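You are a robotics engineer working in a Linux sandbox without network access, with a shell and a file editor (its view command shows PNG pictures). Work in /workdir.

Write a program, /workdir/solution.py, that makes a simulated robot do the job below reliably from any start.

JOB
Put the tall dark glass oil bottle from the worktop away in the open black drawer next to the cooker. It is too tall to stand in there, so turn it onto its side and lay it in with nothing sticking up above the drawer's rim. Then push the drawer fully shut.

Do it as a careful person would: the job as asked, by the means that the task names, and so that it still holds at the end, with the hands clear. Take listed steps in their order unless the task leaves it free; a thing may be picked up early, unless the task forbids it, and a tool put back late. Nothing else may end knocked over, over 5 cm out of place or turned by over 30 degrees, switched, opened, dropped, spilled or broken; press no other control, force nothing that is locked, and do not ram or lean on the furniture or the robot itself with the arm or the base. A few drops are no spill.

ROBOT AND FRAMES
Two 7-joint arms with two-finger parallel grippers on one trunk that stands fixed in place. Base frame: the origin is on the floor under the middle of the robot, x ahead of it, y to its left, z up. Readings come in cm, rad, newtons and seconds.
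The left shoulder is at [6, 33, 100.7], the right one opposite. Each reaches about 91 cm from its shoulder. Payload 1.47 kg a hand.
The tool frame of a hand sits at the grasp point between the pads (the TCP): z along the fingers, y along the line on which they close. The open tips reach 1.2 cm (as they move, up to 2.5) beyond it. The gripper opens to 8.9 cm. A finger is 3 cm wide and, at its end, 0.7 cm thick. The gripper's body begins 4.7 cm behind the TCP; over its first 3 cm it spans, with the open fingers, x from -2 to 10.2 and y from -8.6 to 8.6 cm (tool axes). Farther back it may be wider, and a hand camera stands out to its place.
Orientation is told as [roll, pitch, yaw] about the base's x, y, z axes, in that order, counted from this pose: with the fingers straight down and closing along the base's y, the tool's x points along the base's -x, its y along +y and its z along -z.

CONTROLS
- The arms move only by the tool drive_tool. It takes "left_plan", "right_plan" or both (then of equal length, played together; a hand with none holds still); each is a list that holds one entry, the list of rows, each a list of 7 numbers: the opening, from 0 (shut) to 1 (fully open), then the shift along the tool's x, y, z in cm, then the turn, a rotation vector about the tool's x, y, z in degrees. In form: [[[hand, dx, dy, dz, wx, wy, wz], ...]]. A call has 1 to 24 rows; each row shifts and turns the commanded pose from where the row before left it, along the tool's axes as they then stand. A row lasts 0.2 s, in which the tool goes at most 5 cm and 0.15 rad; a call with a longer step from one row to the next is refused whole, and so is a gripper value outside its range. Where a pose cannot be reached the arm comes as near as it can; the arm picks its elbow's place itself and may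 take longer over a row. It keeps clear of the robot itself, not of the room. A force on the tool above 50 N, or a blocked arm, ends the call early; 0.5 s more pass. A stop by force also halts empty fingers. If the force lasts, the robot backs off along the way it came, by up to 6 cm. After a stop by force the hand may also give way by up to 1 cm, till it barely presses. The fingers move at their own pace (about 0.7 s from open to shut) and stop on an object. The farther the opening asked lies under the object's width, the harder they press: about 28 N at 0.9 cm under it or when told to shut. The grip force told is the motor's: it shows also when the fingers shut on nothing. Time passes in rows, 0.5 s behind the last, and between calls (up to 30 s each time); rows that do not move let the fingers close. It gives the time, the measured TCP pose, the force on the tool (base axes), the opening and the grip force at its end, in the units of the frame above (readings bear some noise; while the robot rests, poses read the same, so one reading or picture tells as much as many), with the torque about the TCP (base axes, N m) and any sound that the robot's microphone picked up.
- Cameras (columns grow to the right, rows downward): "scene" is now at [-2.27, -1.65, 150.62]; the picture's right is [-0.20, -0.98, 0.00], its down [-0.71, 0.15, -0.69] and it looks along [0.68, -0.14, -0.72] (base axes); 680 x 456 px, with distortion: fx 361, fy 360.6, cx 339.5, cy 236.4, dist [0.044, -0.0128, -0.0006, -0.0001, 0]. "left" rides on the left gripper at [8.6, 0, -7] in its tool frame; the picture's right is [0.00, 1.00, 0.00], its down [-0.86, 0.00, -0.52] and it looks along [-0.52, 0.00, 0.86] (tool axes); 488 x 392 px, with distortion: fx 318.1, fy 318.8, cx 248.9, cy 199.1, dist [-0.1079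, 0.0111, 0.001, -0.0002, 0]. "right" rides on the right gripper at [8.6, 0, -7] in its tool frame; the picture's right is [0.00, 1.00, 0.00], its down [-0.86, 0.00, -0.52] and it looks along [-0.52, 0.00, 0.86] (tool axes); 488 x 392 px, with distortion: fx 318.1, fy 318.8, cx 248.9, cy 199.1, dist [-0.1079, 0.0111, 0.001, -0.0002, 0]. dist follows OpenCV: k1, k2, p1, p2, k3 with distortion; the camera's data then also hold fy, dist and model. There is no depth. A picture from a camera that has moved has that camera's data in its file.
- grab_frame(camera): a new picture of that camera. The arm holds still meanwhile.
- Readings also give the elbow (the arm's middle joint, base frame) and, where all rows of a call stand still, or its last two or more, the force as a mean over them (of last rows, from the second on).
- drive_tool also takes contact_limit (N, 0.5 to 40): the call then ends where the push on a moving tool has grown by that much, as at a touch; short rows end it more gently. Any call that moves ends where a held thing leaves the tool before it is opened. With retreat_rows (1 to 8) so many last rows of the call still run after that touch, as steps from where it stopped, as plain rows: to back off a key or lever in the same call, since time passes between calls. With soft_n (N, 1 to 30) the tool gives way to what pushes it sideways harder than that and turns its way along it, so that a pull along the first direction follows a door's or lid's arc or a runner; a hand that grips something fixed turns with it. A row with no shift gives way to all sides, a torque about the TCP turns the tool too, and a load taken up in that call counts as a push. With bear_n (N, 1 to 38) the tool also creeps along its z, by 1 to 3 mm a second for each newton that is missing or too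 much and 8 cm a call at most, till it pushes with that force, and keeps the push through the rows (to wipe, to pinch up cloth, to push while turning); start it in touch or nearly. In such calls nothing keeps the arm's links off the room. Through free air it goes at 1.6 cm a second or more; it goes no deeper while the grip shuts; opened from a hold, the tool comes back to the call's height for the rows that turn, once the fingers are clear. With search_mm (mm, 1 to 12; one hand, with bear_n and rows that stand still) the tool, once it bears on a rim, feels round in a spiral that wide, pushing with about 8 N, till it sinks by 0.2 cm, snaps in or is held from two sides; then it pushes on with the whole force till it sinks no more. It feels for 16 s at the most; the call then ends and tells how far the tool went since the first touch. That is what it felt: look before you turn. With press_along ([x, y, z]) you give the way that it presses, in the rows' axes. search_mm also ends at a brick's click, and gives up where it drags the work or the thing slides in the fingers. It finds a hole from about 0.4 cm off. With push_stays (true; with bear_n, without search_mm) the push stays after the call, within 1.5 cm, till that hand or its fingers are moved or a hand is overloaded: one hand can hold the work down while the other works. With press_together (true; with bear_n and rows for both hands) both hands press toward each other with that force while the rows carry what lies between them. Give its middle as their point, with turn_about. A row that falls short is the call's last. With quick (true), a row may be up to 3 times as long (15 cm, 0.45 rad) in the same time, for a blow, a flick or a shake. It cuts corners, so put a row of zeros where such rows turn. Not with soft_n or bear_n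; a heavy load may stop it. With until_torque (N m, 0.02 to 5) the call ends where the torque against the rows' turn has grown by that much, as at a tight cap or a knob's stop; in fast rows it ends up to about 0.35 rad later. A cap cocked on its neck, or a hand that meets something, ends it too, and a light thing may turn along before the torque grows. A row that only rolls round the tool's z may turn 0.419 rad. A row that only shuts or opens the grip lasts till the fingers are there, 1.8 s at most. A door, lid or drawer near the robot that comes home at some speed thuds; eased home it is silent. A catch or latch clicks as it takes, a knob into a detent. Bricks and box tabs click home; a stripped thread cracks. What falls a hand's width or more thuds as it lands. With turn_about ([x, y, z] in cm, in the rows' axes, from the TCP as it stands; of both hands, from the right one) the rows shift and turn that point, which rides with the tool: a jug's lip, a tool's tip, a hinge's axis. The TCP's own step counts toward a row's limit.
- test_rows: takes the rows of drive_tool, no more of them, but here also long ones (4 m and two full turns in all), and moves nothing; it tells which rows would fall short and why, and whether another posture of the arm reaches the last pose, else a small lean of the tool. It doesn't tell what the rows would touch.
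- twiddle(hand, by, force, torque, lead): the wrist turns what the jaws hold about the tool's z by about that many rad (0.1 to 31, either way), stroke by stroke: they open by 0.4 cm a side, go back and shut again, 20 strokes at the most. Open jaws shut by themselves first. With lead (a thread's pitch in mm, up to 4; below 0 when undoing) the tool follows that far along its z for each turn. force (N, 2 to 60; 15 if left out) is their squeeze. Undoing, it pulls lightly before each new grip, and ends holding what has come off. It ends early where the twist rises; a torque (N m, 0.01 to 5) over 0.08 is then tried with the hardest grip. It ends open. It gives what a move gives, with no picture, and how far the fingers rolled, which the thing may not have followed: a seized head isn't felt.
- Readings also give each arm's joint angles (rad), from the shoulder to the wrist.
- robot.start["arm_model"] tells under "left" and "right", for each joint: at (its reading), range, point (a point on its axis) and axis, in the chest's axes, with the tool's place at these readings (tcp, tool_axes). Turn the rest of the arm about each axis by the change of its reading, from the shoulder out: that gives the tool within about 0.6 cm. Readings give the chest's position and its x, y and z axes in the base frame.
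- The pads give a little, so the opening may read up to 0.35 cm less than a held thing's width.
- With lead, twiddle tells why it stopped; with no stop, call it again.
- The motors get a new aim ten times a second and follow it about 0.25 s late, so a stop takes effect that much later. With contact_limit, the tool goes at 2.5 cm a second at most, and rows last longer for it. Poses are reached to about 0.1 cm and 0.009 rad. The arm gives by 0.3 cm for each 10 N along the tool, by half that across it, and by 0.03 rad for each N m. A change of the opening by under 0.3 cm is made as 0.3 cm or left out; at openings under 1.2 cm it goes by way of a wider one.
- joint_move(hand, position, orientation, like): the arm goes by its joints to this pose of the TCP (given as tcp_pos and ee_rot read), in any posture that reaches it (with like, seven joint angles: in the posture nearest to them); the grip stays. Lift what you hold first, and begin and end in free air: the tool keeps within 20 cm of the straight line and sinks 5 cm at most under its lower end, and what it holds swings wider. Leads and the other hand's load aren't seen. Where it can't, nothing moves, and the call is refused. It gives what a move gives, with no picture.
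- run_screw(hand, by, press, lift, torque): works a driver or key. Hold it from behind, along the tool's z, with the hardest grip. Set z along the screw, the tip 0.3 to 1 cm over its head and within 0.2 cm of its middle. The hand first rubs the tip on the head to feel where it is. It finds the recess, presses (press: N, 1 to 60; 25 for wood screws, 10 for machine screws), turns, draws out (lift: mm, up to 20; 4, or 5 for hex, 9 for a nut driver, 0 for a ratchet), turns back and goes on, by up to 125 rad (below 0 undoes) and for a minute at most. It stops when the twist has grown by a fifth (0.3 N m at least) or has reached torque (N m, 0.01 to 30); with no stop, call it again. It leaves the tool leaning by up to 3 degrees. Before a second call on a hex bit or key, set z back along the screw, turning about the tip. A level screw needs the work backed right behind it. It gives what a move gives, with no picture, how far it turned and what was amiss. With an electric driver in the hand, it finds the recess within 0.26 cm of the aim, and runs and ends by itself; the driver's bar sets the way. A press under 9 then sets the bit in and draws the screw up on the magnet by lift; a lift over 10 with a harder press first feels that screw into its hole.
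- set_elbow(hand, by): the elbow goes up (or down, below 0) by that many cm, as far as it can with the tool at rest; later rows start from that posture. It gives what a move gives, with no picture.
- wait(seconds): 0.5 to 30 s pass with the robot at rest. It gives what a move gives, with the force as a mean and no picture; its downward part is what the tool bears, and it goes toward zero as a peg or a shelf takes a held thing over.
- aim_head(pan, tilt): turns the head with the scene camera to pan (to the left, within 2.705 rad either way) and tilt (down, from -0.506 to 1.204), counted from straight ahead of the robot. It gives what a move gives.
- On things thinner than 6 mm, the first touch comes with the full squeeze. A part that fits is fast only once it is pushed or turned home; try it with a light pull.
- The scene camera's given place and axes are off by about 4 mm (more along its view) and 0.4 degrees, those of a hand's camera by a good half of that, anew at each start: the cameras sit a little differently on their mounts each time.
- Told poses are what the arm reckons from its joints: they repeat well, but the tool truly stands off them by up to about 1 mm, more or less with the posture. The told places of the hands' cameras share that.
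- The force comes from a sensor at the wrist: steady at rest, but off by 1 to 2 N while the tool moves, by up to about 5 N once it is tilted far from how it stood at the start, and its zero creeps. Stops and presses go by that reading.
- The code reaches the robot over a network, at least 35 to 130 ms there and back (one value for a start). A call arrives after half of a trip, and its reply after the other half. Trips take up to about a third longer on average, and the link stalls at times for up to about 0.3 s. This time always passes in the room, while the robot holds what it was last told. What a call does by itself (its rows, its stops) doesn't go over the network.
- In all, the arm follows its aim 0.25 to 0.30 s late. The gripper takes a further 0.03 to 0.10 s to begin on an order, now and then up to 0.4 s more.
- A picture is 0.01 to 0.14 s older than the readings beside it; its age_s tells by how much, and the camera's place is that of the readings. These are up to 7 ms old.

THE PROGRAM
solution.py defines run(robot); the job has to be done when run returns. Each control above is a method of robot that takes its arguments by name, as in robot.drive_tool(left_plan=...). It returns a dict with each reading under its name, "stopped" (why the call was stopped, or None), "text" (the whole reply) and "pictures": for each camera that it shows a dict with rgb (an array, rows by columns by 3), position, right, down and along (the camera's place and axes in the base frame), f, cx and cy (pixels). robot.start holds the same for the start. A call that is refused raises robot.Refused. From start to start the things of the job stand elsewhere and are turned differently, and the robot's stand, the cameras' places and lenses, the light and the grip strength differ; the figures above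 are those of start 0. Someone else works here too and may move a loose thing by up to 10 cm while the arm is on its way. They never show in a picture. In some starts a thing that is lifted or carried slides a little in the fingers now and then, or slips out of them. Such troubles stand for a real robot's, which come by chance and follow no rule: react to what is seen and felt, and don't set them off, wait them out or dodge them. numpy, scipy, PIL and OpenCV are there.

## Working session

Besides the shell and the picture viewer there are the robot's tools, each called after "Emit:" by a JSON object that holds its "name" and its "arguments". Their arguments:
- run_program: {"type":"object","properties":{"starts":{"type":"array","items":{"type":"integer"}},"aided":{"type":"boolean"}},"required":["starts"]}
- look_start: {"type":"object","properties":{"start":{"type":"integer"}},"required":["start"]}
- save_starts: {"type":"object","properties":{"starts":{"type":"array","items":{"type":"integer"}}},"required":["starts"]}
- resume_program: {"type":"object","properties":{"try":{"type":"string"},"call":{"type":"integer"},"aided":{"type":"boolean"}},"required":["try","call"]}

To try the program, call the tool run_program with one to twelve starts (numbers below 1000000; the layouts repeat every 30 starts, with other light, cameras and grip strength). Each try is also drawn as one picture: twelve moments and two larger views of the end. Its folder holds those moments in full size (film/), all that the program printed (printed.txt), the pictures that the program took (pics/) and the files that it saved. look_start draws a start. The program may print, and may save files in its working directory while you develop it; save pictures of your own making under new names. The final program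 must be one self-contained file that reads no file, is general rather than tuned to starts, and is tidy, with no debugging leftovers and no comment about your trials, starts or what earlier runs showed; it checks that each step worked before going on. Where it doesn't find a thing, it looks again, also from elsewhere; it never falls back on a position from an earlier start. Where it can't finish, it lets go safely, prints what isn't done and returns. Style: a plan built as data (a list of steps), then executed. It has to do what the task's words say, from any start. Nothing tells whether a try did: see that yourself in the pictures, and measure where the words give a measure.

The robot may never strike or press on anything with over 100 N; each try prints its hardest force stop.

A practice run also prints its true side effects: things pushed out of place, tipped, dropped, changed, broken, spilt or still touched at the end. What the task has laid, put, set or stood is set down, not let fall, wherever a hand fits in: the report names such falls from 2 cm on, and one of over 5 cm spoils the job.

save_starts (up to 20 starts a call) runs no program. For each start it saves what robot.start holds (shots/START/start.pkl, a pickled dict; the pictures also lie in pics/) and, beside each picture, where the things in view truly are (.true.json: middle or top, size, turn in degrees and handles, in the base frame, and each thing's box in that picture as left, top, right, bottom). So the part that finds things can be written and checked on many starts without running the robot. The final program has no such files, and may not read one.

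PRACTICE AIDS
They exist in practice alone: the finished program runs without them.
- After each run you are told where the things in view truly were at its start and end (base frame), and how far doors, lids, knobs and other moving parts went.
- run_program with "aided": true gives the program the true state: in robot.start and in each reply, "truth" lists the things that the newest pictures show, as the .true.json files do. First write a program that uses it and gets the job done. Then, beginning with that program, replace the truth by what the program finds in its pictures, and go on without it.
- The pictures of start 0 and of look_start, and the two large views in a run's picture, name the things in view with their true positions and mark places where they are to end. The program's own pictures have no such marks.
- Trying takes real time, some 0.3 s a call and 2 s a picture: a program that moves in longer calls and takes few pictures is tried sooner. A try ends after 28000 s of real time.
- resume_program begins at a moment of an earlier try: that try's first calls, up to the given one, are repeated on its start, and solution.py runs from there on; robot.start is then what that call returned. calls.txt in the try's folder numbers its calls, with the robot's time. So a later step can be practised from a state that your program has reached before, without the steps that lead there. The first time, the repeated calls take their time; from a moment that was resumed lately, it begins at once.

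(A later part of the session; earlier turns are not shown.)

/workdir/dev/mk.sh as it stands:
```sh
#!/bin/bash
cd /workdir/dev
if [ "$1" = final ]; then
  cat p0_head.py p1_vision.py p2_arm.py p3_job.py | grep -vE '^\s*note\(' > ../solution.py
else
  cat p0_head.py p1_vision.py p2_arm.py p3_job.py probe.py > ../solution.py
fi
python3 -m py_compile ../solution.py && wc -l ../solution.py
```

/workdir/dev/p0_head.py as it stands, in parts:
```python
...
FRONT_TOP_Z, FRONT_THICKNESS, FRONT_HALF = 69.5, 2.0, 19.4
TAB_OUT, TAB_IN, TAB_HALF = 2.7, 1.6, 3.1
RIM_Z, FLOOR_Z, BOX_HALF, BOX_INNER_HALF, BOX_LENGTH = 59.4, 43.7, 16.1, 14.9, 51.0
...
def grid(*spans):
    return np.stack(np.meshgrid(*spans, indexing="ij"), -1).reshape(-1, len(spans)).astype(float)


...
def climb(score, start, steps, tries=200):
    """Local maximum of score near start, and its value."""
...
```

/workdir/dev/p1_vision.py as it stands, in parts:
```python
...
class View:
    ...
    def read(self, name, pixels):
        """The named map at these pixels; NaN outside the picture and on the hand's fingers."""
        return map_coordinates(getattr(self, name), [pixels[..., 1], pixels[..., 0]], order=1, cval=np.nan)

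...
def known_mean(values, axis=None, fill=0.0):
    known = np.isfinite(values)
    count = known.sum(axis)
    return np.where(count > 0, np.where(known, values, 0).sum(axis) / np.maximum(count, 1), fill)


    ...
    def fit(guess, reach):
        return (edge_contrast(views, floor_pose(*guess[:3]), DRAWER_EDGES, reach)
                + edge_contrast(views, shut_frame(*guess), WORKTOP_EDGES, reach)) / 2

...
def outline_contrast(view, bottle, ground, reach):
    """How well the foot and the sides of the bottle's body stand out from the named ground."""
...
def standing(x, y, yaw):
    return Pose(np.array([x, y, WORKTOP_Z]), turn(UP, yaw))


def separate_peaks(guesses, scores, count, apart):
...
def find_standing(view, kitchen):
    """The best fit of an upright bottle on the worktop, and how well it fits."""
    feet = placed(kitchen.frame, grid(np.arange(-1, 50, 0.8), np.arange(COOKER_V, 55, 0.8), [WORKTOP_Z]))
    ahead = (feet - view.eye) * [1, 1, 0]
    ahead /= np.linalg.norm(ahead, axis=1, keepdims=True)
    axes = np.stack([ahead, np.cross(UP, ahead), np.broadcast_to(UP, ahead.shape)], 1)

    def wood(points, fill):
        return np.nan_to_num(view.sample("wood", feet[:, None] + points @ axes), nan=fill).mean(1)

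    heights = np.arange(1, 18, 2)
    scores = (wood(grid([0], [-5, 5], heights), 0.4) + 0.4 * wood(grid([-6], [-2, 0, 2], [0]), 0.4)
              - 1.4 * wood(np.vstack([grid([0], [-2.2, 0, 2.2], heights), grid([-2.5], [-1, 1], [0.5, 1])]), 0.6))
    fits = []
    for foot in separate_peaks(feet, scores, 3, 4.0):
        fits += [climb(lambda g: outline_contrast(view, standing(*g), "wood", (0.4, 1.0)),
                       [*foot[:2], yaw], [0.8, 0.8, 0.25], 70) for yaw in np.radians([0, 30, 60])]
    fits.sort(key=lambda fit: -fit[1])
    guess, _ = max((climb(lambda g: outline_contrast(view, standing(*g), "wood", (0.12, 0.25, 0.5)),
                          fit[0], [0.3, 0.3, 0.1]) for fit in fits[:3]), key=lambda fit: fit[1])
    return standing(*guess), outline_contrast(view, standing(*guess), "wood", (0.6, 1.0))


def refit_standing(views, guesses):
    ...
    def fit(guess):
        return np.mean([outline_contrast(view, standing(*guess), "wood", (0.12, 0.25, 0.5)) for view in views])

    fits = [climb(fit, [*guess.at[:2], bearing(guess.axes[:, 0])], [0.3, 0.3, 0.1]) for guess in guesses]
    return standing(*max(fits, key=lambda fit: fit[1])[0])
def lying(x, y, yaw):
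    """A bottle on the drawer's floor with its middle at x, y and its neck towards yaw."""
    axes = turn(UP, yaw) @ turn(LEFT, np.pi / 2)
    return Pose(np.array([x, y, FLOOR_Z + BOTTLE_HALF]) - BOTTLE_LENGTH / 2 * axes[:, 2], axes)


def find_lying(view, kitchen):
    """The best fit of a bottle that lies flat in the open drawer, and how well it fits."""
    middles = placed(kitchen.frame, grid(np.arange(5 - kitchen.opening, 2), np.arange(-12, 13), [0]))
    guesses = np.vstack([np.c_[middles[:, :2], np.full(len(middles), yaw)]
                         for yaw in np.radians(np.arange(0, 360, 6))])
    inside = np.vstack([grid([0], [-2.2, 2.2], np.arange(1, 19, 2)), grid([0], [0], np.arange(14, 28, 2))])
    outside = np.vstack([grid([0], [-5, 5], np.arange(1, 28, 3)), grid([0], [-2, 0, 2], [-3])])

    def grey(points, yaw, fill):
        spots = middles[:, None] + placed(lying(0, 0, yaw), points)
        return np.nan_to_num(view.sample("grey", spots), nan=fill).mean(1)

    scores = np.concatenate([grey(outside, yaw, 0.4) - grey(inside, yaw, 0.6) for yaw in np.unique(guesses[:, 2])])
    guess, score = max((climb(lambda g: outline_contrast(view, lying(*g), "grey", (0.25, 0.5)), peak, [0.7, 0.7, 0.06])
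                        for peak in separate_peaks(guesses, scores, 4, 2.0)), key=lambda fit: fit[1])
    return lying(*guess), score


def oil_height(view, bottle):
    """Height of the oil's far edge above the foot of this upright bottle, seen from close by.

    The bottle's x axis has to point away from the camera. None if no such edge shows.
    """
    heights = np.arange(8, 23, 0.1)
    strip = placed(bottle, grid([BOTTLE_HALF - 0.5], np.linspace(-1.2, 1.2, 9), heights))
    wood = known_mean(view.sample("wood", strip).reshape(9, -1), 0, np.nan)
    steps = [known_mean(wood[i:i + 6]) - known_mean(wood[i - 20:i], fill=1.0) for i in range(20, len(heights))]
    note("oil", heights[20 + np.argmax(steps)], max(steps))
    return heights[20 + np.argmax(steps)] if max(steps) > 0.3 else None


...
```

```bash
cd /workdir/dev; python3 - <<'E'
def sub(f,*pairs):
    s=open(f).read()
    for a,b in pairs:
        assert s.count(a)==1,a
        s=s.replace(a,b)
    open(f,'w').write(s)
sub('p0_head.py',("TAB_OUT, TAB_IN, TAB_HALF = 2.7, 1.6, 3.1","TAB_OUT, TAB_HALF = 2.7, 3.1"))
sub('p1_vision.py',
('''    scores = (wood(grid([0], [-5, 5], heights), 0.4) + 0.4 * wood(grid([-6], [-2, 0, 2], [0]), 0.4)
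              - 1.4 * wood(np.vstack([grid([0], [-2.2, 0, 2.2], heights), grid([-2.5], [-1, 1], [0.5, 1])]), 0.6))
''','''    beside, before = grid([0], [-5, 5], heights), grid([-6], [-2, 0, 2], [0])
    body = np.vstack([grid([0], [-2.2, 0, 2.2], heights), grid([-2.5], [-1, 1], [0.5, 1])])
    scores = wood(beside, 0.4) + 0.4 * wood(before, 0.4) - 1.4 * wood(body, 0.6)
'''),
('''        return np.mean([outline_contrast(view, standing(*guess), "wood", (0.12, 0.25, 0.5)) for view in views])
''','''        return np.mean([outline_contrast(view, standing(*guess), "wood", (0.12, 0.25, 0.5))
                        for view in views])
'''),
('''    scores = np.concatenate([grey(outside, yaw, 0.4) - grey(inside, yaw, 0.6) for yaw in np.unique(guesses[:, 2])])
    guess, score = max((climb(lambda g: outline_contrast(view, lying(*g), "grey", (0.25, 0.5)), peak, [0.7, 0.7, 0.06])
                        for peak in separate_peaks(guesses, scores, 4, 2.0)), key=lambda fit: fit[1])
''','''    scores = np.concatenate([grey(outside, yaw, 0.4) - grey(inside, yaw, 0.6) for yaw in yaws])
    fits = [climb(lambda g: outline_contrast(view, lying(*g), "grey", (0.25, 0.5)), peak, [0.7, 0.7, 0.06])
            for peak in separate_peaks(guesses, scores, 4, 2.0)]
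    guess, score = max(fits, key=lambda fit: fit[1])
'''),
('''    guesses = np.vstack([np.c_[middles[:, :2], np.full(len(middles), yaw)]
                         for yaw in np.radians(np.arange(0, 360, 6))])
''','''    yaws = np.radians(np.arange(0, 360, 6))
    guesses = np.vstack([np.c_[middles[:, :2], np.full(len(middles), yaw)] for yaw in yaws])
'''),
('''    steps = [known_mean(wood[i:i + 6]) - known_mean(wood[i - 20:i], fill=1.0) for i in range(20, len(heights))]
''','''    steps = [known_mean(wood[i:i + 6]) - known_mean(wood[i - 20:i], fill=1.0)
             for i in range(20, len(heights))]
'''))
E
./mk.sh final; cd ..; awk 'length>110{print FNR": "length}' solution.py; grep -c 'note' solution.py; cd dev; timeout 500 python3 t_v2.py 2>&1 | tail -12 | cut -c1-1500
```

```text
1007 ../solution.py
0
u,v,face,yaw,opening [ 0.2   0.12  0.08 -0.51 40.12] [0.32 0.46 0.26 0.21 0.21] [0.62 1.23 0.58 0.96 0.53]
standing, scene [0.99 0.99 0.97 0.99 0.99 0.98 0.98 0.97 0.98 0.99 0.99 0.98 0.98 0.98 0.99 0.98 0.98 0.98 0.99 0.99 0.97 0.99 0.98 0.98 0.98 0.98 0.98 0.98 0.99 0.97 0.99 0.98 0.97 0.99 0.95 0.96 0.96 0.98 0.97
 0.98 0.99 0.99 0.98 0.99 0.97 0.96 0.99 0.98]
none standing, scene [0.36 0.36 0.19 0.2  0.49 0.25 0.39 0.35 0.35 0.33 0.31 0.34 0.39 0.36 0.38 0.36 0.38]
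none standing, hand [0.33 0.36 0.34 0.36 0.   0.   0.   0.   0.   0.   0.   0.   0.   0.  ]
004_start5 [ 0.75 -7.21  0.  ] 0.8 0.3 | 004_start8 [-0.9   0.98  0.  ] 0.77 0.3 | 004_start9 [-0.71  0.98  0.  ] 0.79 0.3 | 005_start30 [ 7.44 -3.36  0.  ] 0.82 0.3 | 005_start31 [ 9.69 -3.88  0.  ] 0.83 0.3 | 005_start32 [10.63 -3.61  0.  ] 0.84 0.3 | 005_start33 [-0.51  1.    0.  ] 0.64 0.3 | 005_start35 [-1.27  0.14  0.  ] 0.87 0.3 | 007_start30 [-1.37 -0.23  0.  ] 0.89 0.3 | 007_start34 [ 9.92 -3.76  0.  ] 0.84 0.3 | 007_start36 [ 9.61 -3.7   0.  ] 0.73 0.3 | 007_start38 [-0.56  0.76  0.  ] 0.81 0.3 | 007_start39 [-0.84  0.66  0.  ] 0.81 0.3 | 007_start40 [10.04 -4.2   0.  ] 0.76 0.3 | 007_start41 [10.1  -3.94  0.  ] 0.82 0.3 | 007_start42 [ 9.13 -3.77  0.  ] 0.88 0.3 | 007_start43 [-1.1   0.33  0.  ] 0.86 0.3 | 008_start37 [-0.42  0.92  0.  ] 0.75 0.3 | 008_start44 [-1.17  0.76  0.  ] 0.71 0.3 | 008_start45 [-0.85  0.74  0.  ] 0.85 0.3 | 008_start46 [-0.58  0.87  0.  ] 0.74 0.3 | 008_start47 [-0.96  0.57  0.  ] 0.84 0.3 | 008_start48 [-0.71  0.66  0.  ] 0.88 0.3 | 008_start49 [-0.97  1.09  0.  ] 0.79 0.3 | 008_start50 [-1.    1.13  0.  ] 0.75 0.3 | 008_start51 [-0.57  0.85  0.  ] 0.89 0.3 | 008_start52 [-0.97  0.56  0.  ] 0.79 0.3 | 008_start53 [-1.08  0.36  0.  ] 0.77 0.3 | 008_start54 [-0.31  0.34  0.  ] 0.87 0.3 | 009_start1 [-0.68  0.6   0.  ] 0.87 0.3 | 009_start2 [-0.37  0.94  0.  ] 0.81 0.3 | 009_start3 [-0.55  0.75  0.  ] 0.8 0.3 | 009_start4 [-0.76  0.35  0.  ] 0.81 0.3 | 009_start5 [-0.69  0.83  0.  ] 0.77 0.3 | 009_start54 [-0.44  0.38  0.  ] 0.86 0.3 | 009_s
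```

Emit:
{"name": "run_program", "arguments": {"starts": [100,101,102,103,104,105,106,107,108,109,110,111]}}

```text
start 100: the program ran to its end; ended at 91 s after 48 calls; force stops 0; side effects: none; picture: runs/010_start100/film.png
truly, at the start (base frame, cm): olive oil bottle middle [83.8, -25.1, 105.8], turned 94.0 degrees; left cabinet middle drawer middle [61.1, 4.3, 50.5], slid to 40.0 (shut 0.0, open 42.0); front left knob middle [49.4, -28.3, 82.1], turned to 0.0 degrees (shut 0.0, open 160.0); back left knob middle [40.9, -36.8, 82.1], turned to 0.0 degrees (shut 0.0, open 160.0)
truly, at the end (base frame, cm): olive oil bottle middle [89.7, -27.0, 46.8], turned -135.0 degrees; left cabinet middle drawer middle [89.4, -24.0, 50.5], slid to -0.0 (shut 0.0, open 42.0); front left knob middle [49.4, -28.3, 82.1], turned to 0.0 degrees (shut 0.0, open 160.0); back left knob middle [40.9, -36.8, 82.1], turned to 0.0 degrees (shut 0.0, open 160.0); left cabinet top drawer middle [90.6, -25.3, 76.4], slid to 0.0 (shut 0.0, open 42.0); pan grate middle [58.3, -47.4, 93.0], turned -135.0 degrees
truly, parts that move: left cabinet middle drawer slides from 0 (shut) to 420 (open) mm: 400 at the start, -0 to 400 on the way, -0 at the end; front left knob turns from 0 (shut) to 160 (open) degrees: 0 at the start, 0 to 0 on the way, 0 at the end; back left knob turns from 0 (shut) to 160 (open) degrees: 0 at the start, 0 to 0 on the way, 0 at the end; left cabinet top drawer slides from 0 (shut) to 420 (open) mm: 0 at the start, 0 to 0 on the way, 0 at the end; right sink unit sink cupboard door turns from 0 (shut) to 94 (open) degrees: 0 at the start, 0 to 0 on the way, 0 at the end; left cabinet bottom drawer slides from 0 (shut) to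 420 (open) mm: 0 at the start, 0 to 0 on the way, 0 at the end
The bottle lies in the drawer and the drawer is shut.

start 101: the program ran to its end; ended at 94 s after 48 calls; force stops 0; side effects: none; picture: runs/010_start101/film.png
truly, at the start (base frame, cm): olive oil bottle middle [83.8, -15.2, 105.8], turned 73.0 degrees; left cabinet middle drawer middle [64.6, 0.7, 50.5], slid to 40.0 (shut 0.0, open 42.0)
truly, at the end (base frame, cm): left cabinet middle drawer middle [92.9, -27.5, 50.5], slid to -0.0 (shut 0.0, open 42.0); front left knob middle [52.9, -31.9, 82.1], turned to 0.0 degrees (shut 0.0, open 160.0); left cabinet top drawer middle [94.2, -28.8, 76.4], slid to 0.0 (shut 0.0, open 42.0); pan grate middle [61.8, -50.9, 93.0], turned -135.0 degrees
truly, parts that move: left cabinet middle drawer slides from 0 (shut) to 420 (open) mm: 400 at the start, -0 to 400 on the way, -0 at the end; back left knob turns from 0 (shut) to 160 (open) degrees: 0 at the start, 0 to 0 on the way, 0 at the end; front left knob turns from 0 (shut) to 160 (open) degrees: 0 at the start, 0 to 0 on the way, 0 at the end; left cabinet top drawer slides from 0 (shut) to 420 (open) mm: 0 at the start, 0 to 0 on the way, 0 at the end; right sink unit sink cupboard door turns from 0 (shut) to 94 (open) degrees: 0 at the start, 0 to 0 on the way, 0 at the end
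The bottle lies in the drawer and the drawer is shut.

start 102: the program ran to its end; ended at 94 s after 47 calls; force stops 0; side effects: none; picture: runs/010_start102/film.png
truly, at the start (base frame, cm): olive oil bottle middle [89.8, -20.5, 105.8], turned -159.0 degrees; left cabinet middle drawer middle [61.1, 4.3, 50.5], slid to 40.0 (shut 0.0, open 42.0); front left knob middle [49.4, -28.3, 82.1], turned to 0.0 degrees (shut 0.0, open 160.0)
truly, at the end (base frame, cm): left cabinet middle drawer middle [89.4, -24.0, 50.5], slid to -0.0 (shut 0.0, open 42.0); front left knob middle [49.4, -28.3, 82.1], turned to 0.0 degrees (shut 0.0, open 160.0); back left knob middle [40.9, -36.8, 82.1], turned to 0.0 degrees (shut 0.0, open 160.0); left cabinet top drawer middle [90.6, -25.3, 76.4], slid to 0.0 (shut 0.0, open 42.0); pan grate middle [58.3, -47.4, 93.0], turned -135.0 degrees
truly, parts that move: left cabinet middle drawer slides from 0 (shut) to 420 (open) mm: 400 at the start, -0 to 400 on the way, -0 at the end; front left knob turns from 0 (shut) to 160 (open) degrees: 0 at the start, 0 to 0 on the way, 0 at the end; left cabinet top drawer slides from 0 (shut) to 420 (open) mm: 0 at the start, 0 to 0 on the way, 0 at the end; back left knob turns from 0 (shut) to 160 (open) degrees: 0 at the start, 0 to 0 on the way, 0 at the end; right sink unit sink cupboard door turns from 0 (shut) to 94 (open) degrees: 0 at the start, 0 to 0 on the way, 0 at the end; left cabinet bottom drawer slides from 0 (shut) to 420 (open) mm: 0 at the start, 0 to 0 on the way, 0 at the end
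The bottle lies in the drawer and the drawer is shut.

start 103: the program ran to its end; ended at 92 s after 48 calls; force stops 0; side effects: none; picture: runs/010_start103/film.png
truly, at the start (base frame, cm): olive oil bottle middle [80.5, -17.9, 105.8], turned 158.0 degrees; left cabinet middle drawer middle [64.6, 0.7, 50.5], slid to 40.0 (shut 0.0, open 42.0)
truly, at the end (base frame, cm): left cabinet middle drawer middle [92.9, -27.5, 50.5], slid to -0.0 (shut 0.0, open 42.0); front left knob middle [52.9, -31.9, 82.1], turned to 0.0 degrees (shut 0.0, open 160.0); back left knob middle [44.5, -40.3, 82.1], turned to 0.0 degrees (shut 0.0, open 160.0); left cabinet top drawer middle [94.2, -28.8, 76.4], slid to 0.0 (shut 0.0, open 42.0); pan grate middle [61.8, -50.9, 93.0], turned -135.0 degrees
truly, parts that move: left cabinet middle drawer slides from 0 (shut) to 420 (open) mm: 400 at the start, -0 to 400 on the way, -0 at the end; back left knob turns from 0 (shut) to 160 (open) degrees: 0 at the start, 0 to 0 on the way, 0 at the end; front left knob turns from 0 (shut) to 160 (open) degrees: 0 at the start, 0 to 0 on the way, 0 at the end; left cabinet top drawer slides from 0 (shut) to 420 (open) mm: 0 at the start, 0 to 0 on the way, 0 at the end; right sink unit sink cupboard door turns from 0 (shut) to 94 (open) degrees: 0 at the start, 0 to 0 on the way, 0 at the end; left cabinet bottom drawer slides from 0 (shut) to 420 (open) mm: 0 at the start, 0 to 0 on the way, 0 at the end
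The bottle lies in the drawer and the drawer is shut.

start 104: the program ran to its end; ended at 94 s after 49 calls; force stops 0; side effects: none; picture: runs/010_start104/film.png
truly, at the start (base frame, cm): olive oil bottle middle [84.0, -20.5, 105.8], turned 128.0 degrees; left cabinet middle drawer middle [64.6, 0.7, 50.5], slid to 40.0 (shut 0.0, open 42.0); pan grate middle [34.9, -77.8, 93.0], turned -135.0 degrees
truly, at the end (base frame, cm): left cabinet middle drawer middle [92.9, -27.6, 50.5], slid to -0.0 (shut 0.0, open 42.0); front left knob middle [52.9, -31.9, 82.1], turned to 0.0 degrees (shut 0.0, open 160.0); back left knob middle [44.5, -40.3, 82.1], turned to 0.0 degrees (shut 0.0, open 160.0); left cabinet top drawer middle [94.2, -28.8, 76.4], slid to 0.0 (shut 0.0, open 42.0); pan grate middle [61.8, -50.9, 93.0], turned -135.0 degrees
truly, parts that move: left cabinet middle drawer slides from 0 (shut) to 420 (open) mm: 400 at the start, -0 to 400 on the way, -0 at the end; back left knob turns from 0 (shut) to 160 (open) degrees: 0 at the start, 0 to 0 on the way, 0 at the end; front left knob turns from 0 (shut) to 160 (open) degrees: 0 at the start, 0 to 0 on the way, 0 at the end; left cabinet top drawer slides from 0 (shut) to 420 (open) mm: 0 at the start, 0 to 0 on the way, 0 at the end; right sink unit sink cupboard door turns from 0 (shut) to 94 (open) degrees: 0 at the start, 0 to 0 on the way, 0 at the end
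The bottle lies in the drawer and the drawer is shut.

start 105: the program ran to its end; ended at 118 s after 70 calls; force stops 0; side effects: none; picture: runs/010_start105/film.png
truly, at the start (base frame, cm): olive oil bottle middle [91.9, -10.7, 105.8], turned -129.0 degrees; left cabinet middle drawer middle [57.5, 0.7, 50.5], slid to 40.0 (shut 0.0, open 42.0); front left knob middle [45.9, -31.9, 82.1], turned to 0.0 degrees (shut 0.0, open 160.0)
truly, at the end (base frame, cm): olive oil bottle middle [85.5, -29.6, 46.8], turned 43.0 degrees; left cabinet middle drawer middle [85.8, -27.5, 50.5], slid to -0.0 (shut 0.0, open 42.0); front left knob middle [45.9, -31.9, 82.1], turned to 0.0 degrees (shut 0.0, open 160.0); back left knob middle [37.4, -40.3, 82.1], turned to 0.0 degrees (shut 0.0, open 160.0); left cabinet top drawer middle [87.1, -28.8, 76.4], slid to 0.0 (shut 0.0, open 42.0); pan grate middle [54.7, -50.9, 93.0], turned -135.0 degrees
truly, parts that move: left cabinet middle drawer slides from 0 (shut) to 420 (open) mm: 400 at the start, -0 to 400 on the way, -0 at the end; front left knob turns from 0 (shut) to 160 (open) degrees: 0 at the start, 0 to 0 on the way, 0 at the end; left cabinet top drawer slides from 0 (shut) to 420 (open) mm: 0 at the start, 0 to 0 on the way, 0 at the end; right sink unit sink cupboard door turns from 0 (shut) to 94 (open) degrees: 0 at the start, 0 to 0 on the way, 0 at the end; back left knob turns from 0 (shut) to 160 (open) degrees: 0 at the start, 0 to 0 on the way, 0 at the end
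Could not grip and lift the bottle: the bottle has slid down in the fingers.
The bottle lies in the drawer and the drawer is shut.

start 106: the program ran to its end; ended at 90 s after 48 calls; force stops 0; side effects: none; picture: runs/010_start106/film.png
truly, at the start (base frame, cm): olive oil bottle middle [85.8, -9.2, 105.8], turned 121.0 degrees; left cabinet middle drawer middle [57.5, 0.7, 50.5], slid to 40.0 (shut 0.0, open 42.0)
truly, at the end (base frame, cm): olive oil bottle middle [86.6, -30.1, 46.8], turned -136.0 degrees; left cabinet middle drawer middle [85.8, -27.5, 50.5], slid to 0.0 (shut 0.0, open 42.0); front left knob middle [45.9, -31.9, 82.1], turned to 0.0 degrees (shut 0.0, open 160.0); back left knob middle [37.4, -40.3, 82.1], turned to 0.0 degrees (shut 0.0, open 160.0); left cabinet top drawer middle [87.1, -28.8, 76.4], slid to 0.0 (shut 0.0, open 42.0); pan grate middle [54.7, -50.9, 93.0], turned -135.0 degrees
truly, parts that move: left cabinet middle drawer slides from 0 (shut) to 420 (open) mm: 400 at the start, -0 to 400 on the way, 0 at the end; front left knob turns from 0 (shut) to 160 (open) degrees: 0 at the start, 0 to 0 on the way, 0 at the end; left cabinet top drawer slides from 0 (shut) to 420 (open) mm: 0 at the start, 0 to 0 on the way, 0 at the end; right sink unit sink cupboard door turns from 0 (shut) to 94 (open) degrees: 0 at the start, 0 to 0 on the way, 0 at the end; left cabinet bottom drawer slides from 0 (shut) to 420 (open) mm: 0 at the start, 0 to 0 on the way, 0 at the end; back left knob turns from 0 (shut) to 160 (open) degrees: 0 at the start, 0 to 0 on the way, 0 at the end
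The bottle lies in the drawer and the drawer is shut.

start 107: the program ran to its end; ended at 130 s after 86 calls; force stops 0; side effects: none; picture: runs/010_start107/film.png
truly, at the start (base frame, cm): olive oil bottle middle [79.1, -11.0, 105.8], turned 179.0 degrees; left cabinet middle drawer middle [64.6, 7.8, 50.5], slid to 40.0 (shut 0.0, open 42.0); pan grate middle [34.9, -70.7, 93.0], turned -135.0 degrees; back right knob middle [24.4, -53.4, 82.1], turned to 0.0 degrees (shut 0.0, open 160.0)
truly, at the end (base frame, cm): olive oil bottle middle [93.6, -23.8, 46.8], turned 42.0 degrees; left cabinet middle drawer middle [92.9, -20.5, 50.5], slid to -0.0 (shut 0.0, open 42.0); front left knob middle [52.9, -24.8, 82.1], turned to 0.0 degrees (shut 0.0, open 160.0); left cabinet top drawer middle [94.2, -21.7, 76.4], slid to 0.0 (shut 0.0, open 42.0); pan grate middle [61.8, -43.8, 93.0], turned -135.0 degrees
truly, parts that move: left cabinet middle drawer slides from 0 (shut) to 420 (open) mm: 400 at the start, -0 to 400 on the way, -0 at the end; back right knob turns from 0 (shut) to 160 (open) degrees: 0 at the start, 0 to 0 on the way, 0 at the end; front left knob turns from 0 (shut) to 160 (open) degrees: 0 at the start, 0 to 0 on the way, 0 at the end; back left knob turns from 0 (shut) to 160 (open) degrees: 0 at the start, 0 to 0 on the way, 0 at the end; left cabinet top drawer slides from 0 (shut) to 420 (open) mm: 0 at the start, 0 to 0 on the way, 0 at the end; right sink unit sink cupboard door turns from 0 (shut) to 94 (open) degrees: 0 at the start, 0 to 0 on the way, 0 at the end
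Could not grip and lift the bottle: the bottle has slid down in the fingers.
Could not grip and lift the bottle: the bottle has slid down in the fingers.
The bottle lies in the drawer and the drawer is shut.

start 108: the program ran to its end; ended at 92 s after 49 calls; force stops 0; side effects: none; picture: runs/010_start108/film.png
truly, at the start (base frame, cm): olive oil bottle middle [87.1, -19.2, 105.8], turned -169.0 degrees; left cabinet middle drawer middle [61.1, 4.3, 50.5], slid to 40.0 (shut 0.0, open 42.0); front left knob middle [49.4, -28.3, 82.1], turned to 0.0 degrees (shut 0.0, open 160.0); back left knob middle [40.9, -36.8, 82.1], turned to 0.0 degrees (shut 0.0, open 160.0); pan grate middle [58.3, -47.4, 93.0], turned -135.0 degrees
truly, at the end (base frame, cm): olive oil bottle middle [89.3, -27.3, 46.8], turned 42.0 degrees; left cabinet middle drawer middle [89.4, -24.0, 50.5], slid to -0.0 (shut 0.0, open 42.0); front left knob middle [49.4, -28.3, 82.1], turned to 0.0 degrees (shut 0.0, open 160.0); back left knob middle [40.9, -36.8, 82.1], turned to 0.0 degrees (shut 0.0, open 160.0); left cabinet top drawer middle [90.6, -25.3, 76.4], slid to 0.0 (shut 0.0, open 42.0); pan grate middle [58.3, -47.4, 93.0], turned -135.0 degrees
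truly, parts that move: left cabinet middle drawer slides from 0 (shut) to 420 (open) mm: 400 at the start, -0 to 400 on the way, -0 at the end; front left knob turns from 0 (shut) to 160 (open) degrees: 0 at the start, 0 to 0 on the way, 0 at the end; back left knob turns from 0 (shut) to 160 (open) degrees: 0 at the start, 0 to 0 on the way, 0 at the end; left cabinet top drawer slides from 0 (shut) to 420 (open) mm: 0 at the start, 0 to 0 on the way, 0 at the end; right sink unit sink cupboard door turns from 0 (shut) to 94 (open) degrees: 0 at the start, 0 to 0 on the way, 0 at the end
The bottle lies in the drawer and the drawer is shut.

start 109: the program ran to its end; ended at 91 s after 46 calls; force stops 0; side effects: none; picture: runs/010_start109/film.png
truly, at the start (base frame, cm): olive oil bottle middle [87.3, 0.0, 105.8], turned 45.0 degrees; left cabinet middle drawer middle [61.1, 4.3, 50.5], slid to 40.0 (shut 0.0, open 42.0)
truly, at the end (base frame, cm): olive oil bottle middle [89.3, -26.7, 46.8], turned -137.0 degrees; left cabinet middle drawer middle [89.4, -24.0, 50.5], slid to -0.0 (shut 0.0, open 42.0); front left knob middle [49.4, -28.3, 82.1], turned to 0.0 degrees (shut 0.0, open 160.0); back left knob middle [40.9, -36.8, 82.1], turned to 0.0 degrees (shut 0.0, open 160.0); left cabinet top drawer middle [90.6, -25.3, 76.4], slid to 0.0 (shut 0.0, open 42.0); pan grate middle [58.3, -47.4, 93.0], turned -135.0 degrees
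truly, parts that move: left cabinet middle drawer slides from 0 (shut) to 420 (open) mm: 400 at the start, -0 to 400 on the way, -0 at the end; front left knob turns from 0 (shut) to 160 (open) degrees: 0 at the start, 0 to 0 on the way, 0 at the end; left cabinet top drawer slides from 0 (shut) to 420 (open) mm: 0 at the start, 0 to 0 on the way, 0 at the end; right sink unit sink cupboard door turns from 0 (shut) to 94 (open) degrees: 0 at the start, 0 to 0 on the way, 0 at the end; left cabinet bottom drawer slides from 0 (shut) to 420 (open) mm: 0 at the start, 0 to 0 on the way, 0 at the end; back left knob turns from 0 (shut) to 160 (open) degrees: 0 at the start, 0 to 0 on the way, 0 at the end
The bottle lies in the drawer and the drawer is shut.

start 110: the program ran to its end; ended at 111 s after 69 calls; force stops 0; side effects: none; picture: runs/010_start110/film.png
truly, at the start (base frame, cm): olive oil bottle middle [85.6, -16.0, 105.8], turned 20.0 degrees; left cabinet middle drawer middle [61.1, 4.3, 50.5], slid to 40.0 (shut 0.0, open 42.0); front left knob middle [49.4, -28.3, 82.1], turned to 0.0 degrees (shut 0.0, open 160.0)
truly, at the end (base frame, cm): olive oil bottle middle [90.8, -27.7, 46.8], turned 46.0 degrees; left cabinet middle drawer middle [89.4, -24.0, 50.5], slid to -0.0 (shut 0.0, open 42.0); front left knob middle [49.4, -28.3, 82.1], turned to 0.0 degrees (shut 0.0, open 160.0); back left knob middle [40.9, -36.8, 82.1], turned to 0.0 degrees (shut 0.0, open 160.0); left cabinet top drawer middle [90.6, -25.3, 76.4], slid to 0.0 (shut 0.0, open 42.0); pan grate middle [58.3, -47.4, 93.0], turned -135.0 degrees
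truly, parts that move: left cabinet middle drawer slides from 0 (shut) to 420 (open) mm: 400 at the start, -0 to 400 on the way, -0 at the end; front left knob turns from 0 (shut) to 160 (open) degrees: 0 at the start, 0 to 0 on the way, 0 at the end; left cabinet top drawer slides from 0 (shut) to 420 (open) mm: 0 at the start, 0 to 0 on the way, 0 at the end; back left knob turns from 0 (shut) to 160 (open) degrees: 0 at the start, 0 to 0 on the way, 0 at the end; right sink unit sink cupboard door turns from 0 (shut) to 94 (open) degrees: 0 at the start, 0 to 0 on the way, 0 at the end
Could not grip and lift the bottle: the bottle has slid down in the fingers.
The bottle lies in the drawer and the drawer is shut.

start 111: the program ran to its end; ended at 115 s after 68 calls; force stops 0; side effects: none; picture: runs/010_start111/film.png
truly, at the start (base frame, cm): olive oil bottle middle [82.3, -15.8, 105.8], turned -94.0 degrees; left cabinet middle drawer middle [61.1, 4.3, 50.5], slid to 40.0 (shut 0.0, open 42.0); front left knob middle [49.4, -28.3, 82.1], turned to 0.0 degrees (shut 0.0, open 160.0); back left knob middle [40.9, -36.8, 82.1], turned to 0.0 degrees (shut 0.0, open 160.0)
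truly, at the end (base frame, cm): left cabinet middle drawer middle [89.4, -24.0, 50.5], slid to -0.0 (shut 0.0, open 42.0); front left knob middle [49.4, -28.3, 82.1], turned to 0.0 degrees (shut 0.0, open 160.0); back left knob middle [40.9, -36.8, 82.1], turned to 0.0 degrees (shut 0.0, open 160.0); left cabinet top drawer middle [90.6, -25.3, 76.4], slid to 0.0 (shut 0.0, open 42.0); pan grate middle [58.3, -47.4, 93.0], turned -135.0 degrees
truly, parts that move: left cabinet middle drawer slides from 0 (shut) to 420 (open) mm: 400 at the start, -0 to 400 on the way, -0 at the end; front left knob turns from 0 (shut) to 160 (open) degrees: 0 at the start, 0 to 0 on the way, 0 at the end; back left knob turns from 0 (shut) to 160 (open) degrees: 0 at the start, 0 to 0 on the way, 0 at the end; left cabinet top drawer slides from 0 (shut) to 420 (open) mm: 0 at the start, 0 to 0 on the way, 0 at the end; right sink unit sink cupboard door turns from 0 (shut) to 94 (open) degrees: 0 at the start, 0 to 0 on the way, 0 at the end
Could not grip and lift the bottle: the bottle has slid down in the fingers.
The bottle lies in the drawer and the drawer is shut.
```

```bash
cd /workdir/dev; cat > m_end.py <<'E'
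import sys,glob,cv2,numpy as np
ims=[]
for d in sorted(glob.glob('../runs/'+sys.argv[1])):
    f=sorted(glob.glob(d+'/pics/*_right.png'))[-2]
    im=cv2.resize(cv2.imread(f),(366,294));cv2.putText(im,d.split('/')[-1],(5,20),0,0.6,(0,255,0),2);ims.append(im)
while len(ims)%4: ims.append(np.zeros_like(ims[0]))
cv2.imwrite('/tmp/m.png',np.vstack([np.hstack(ims[i:i+4]) for i in range(0,len(ims),4)]))
E
python3 m_end.py '010*'
```

```text
(no output)
```

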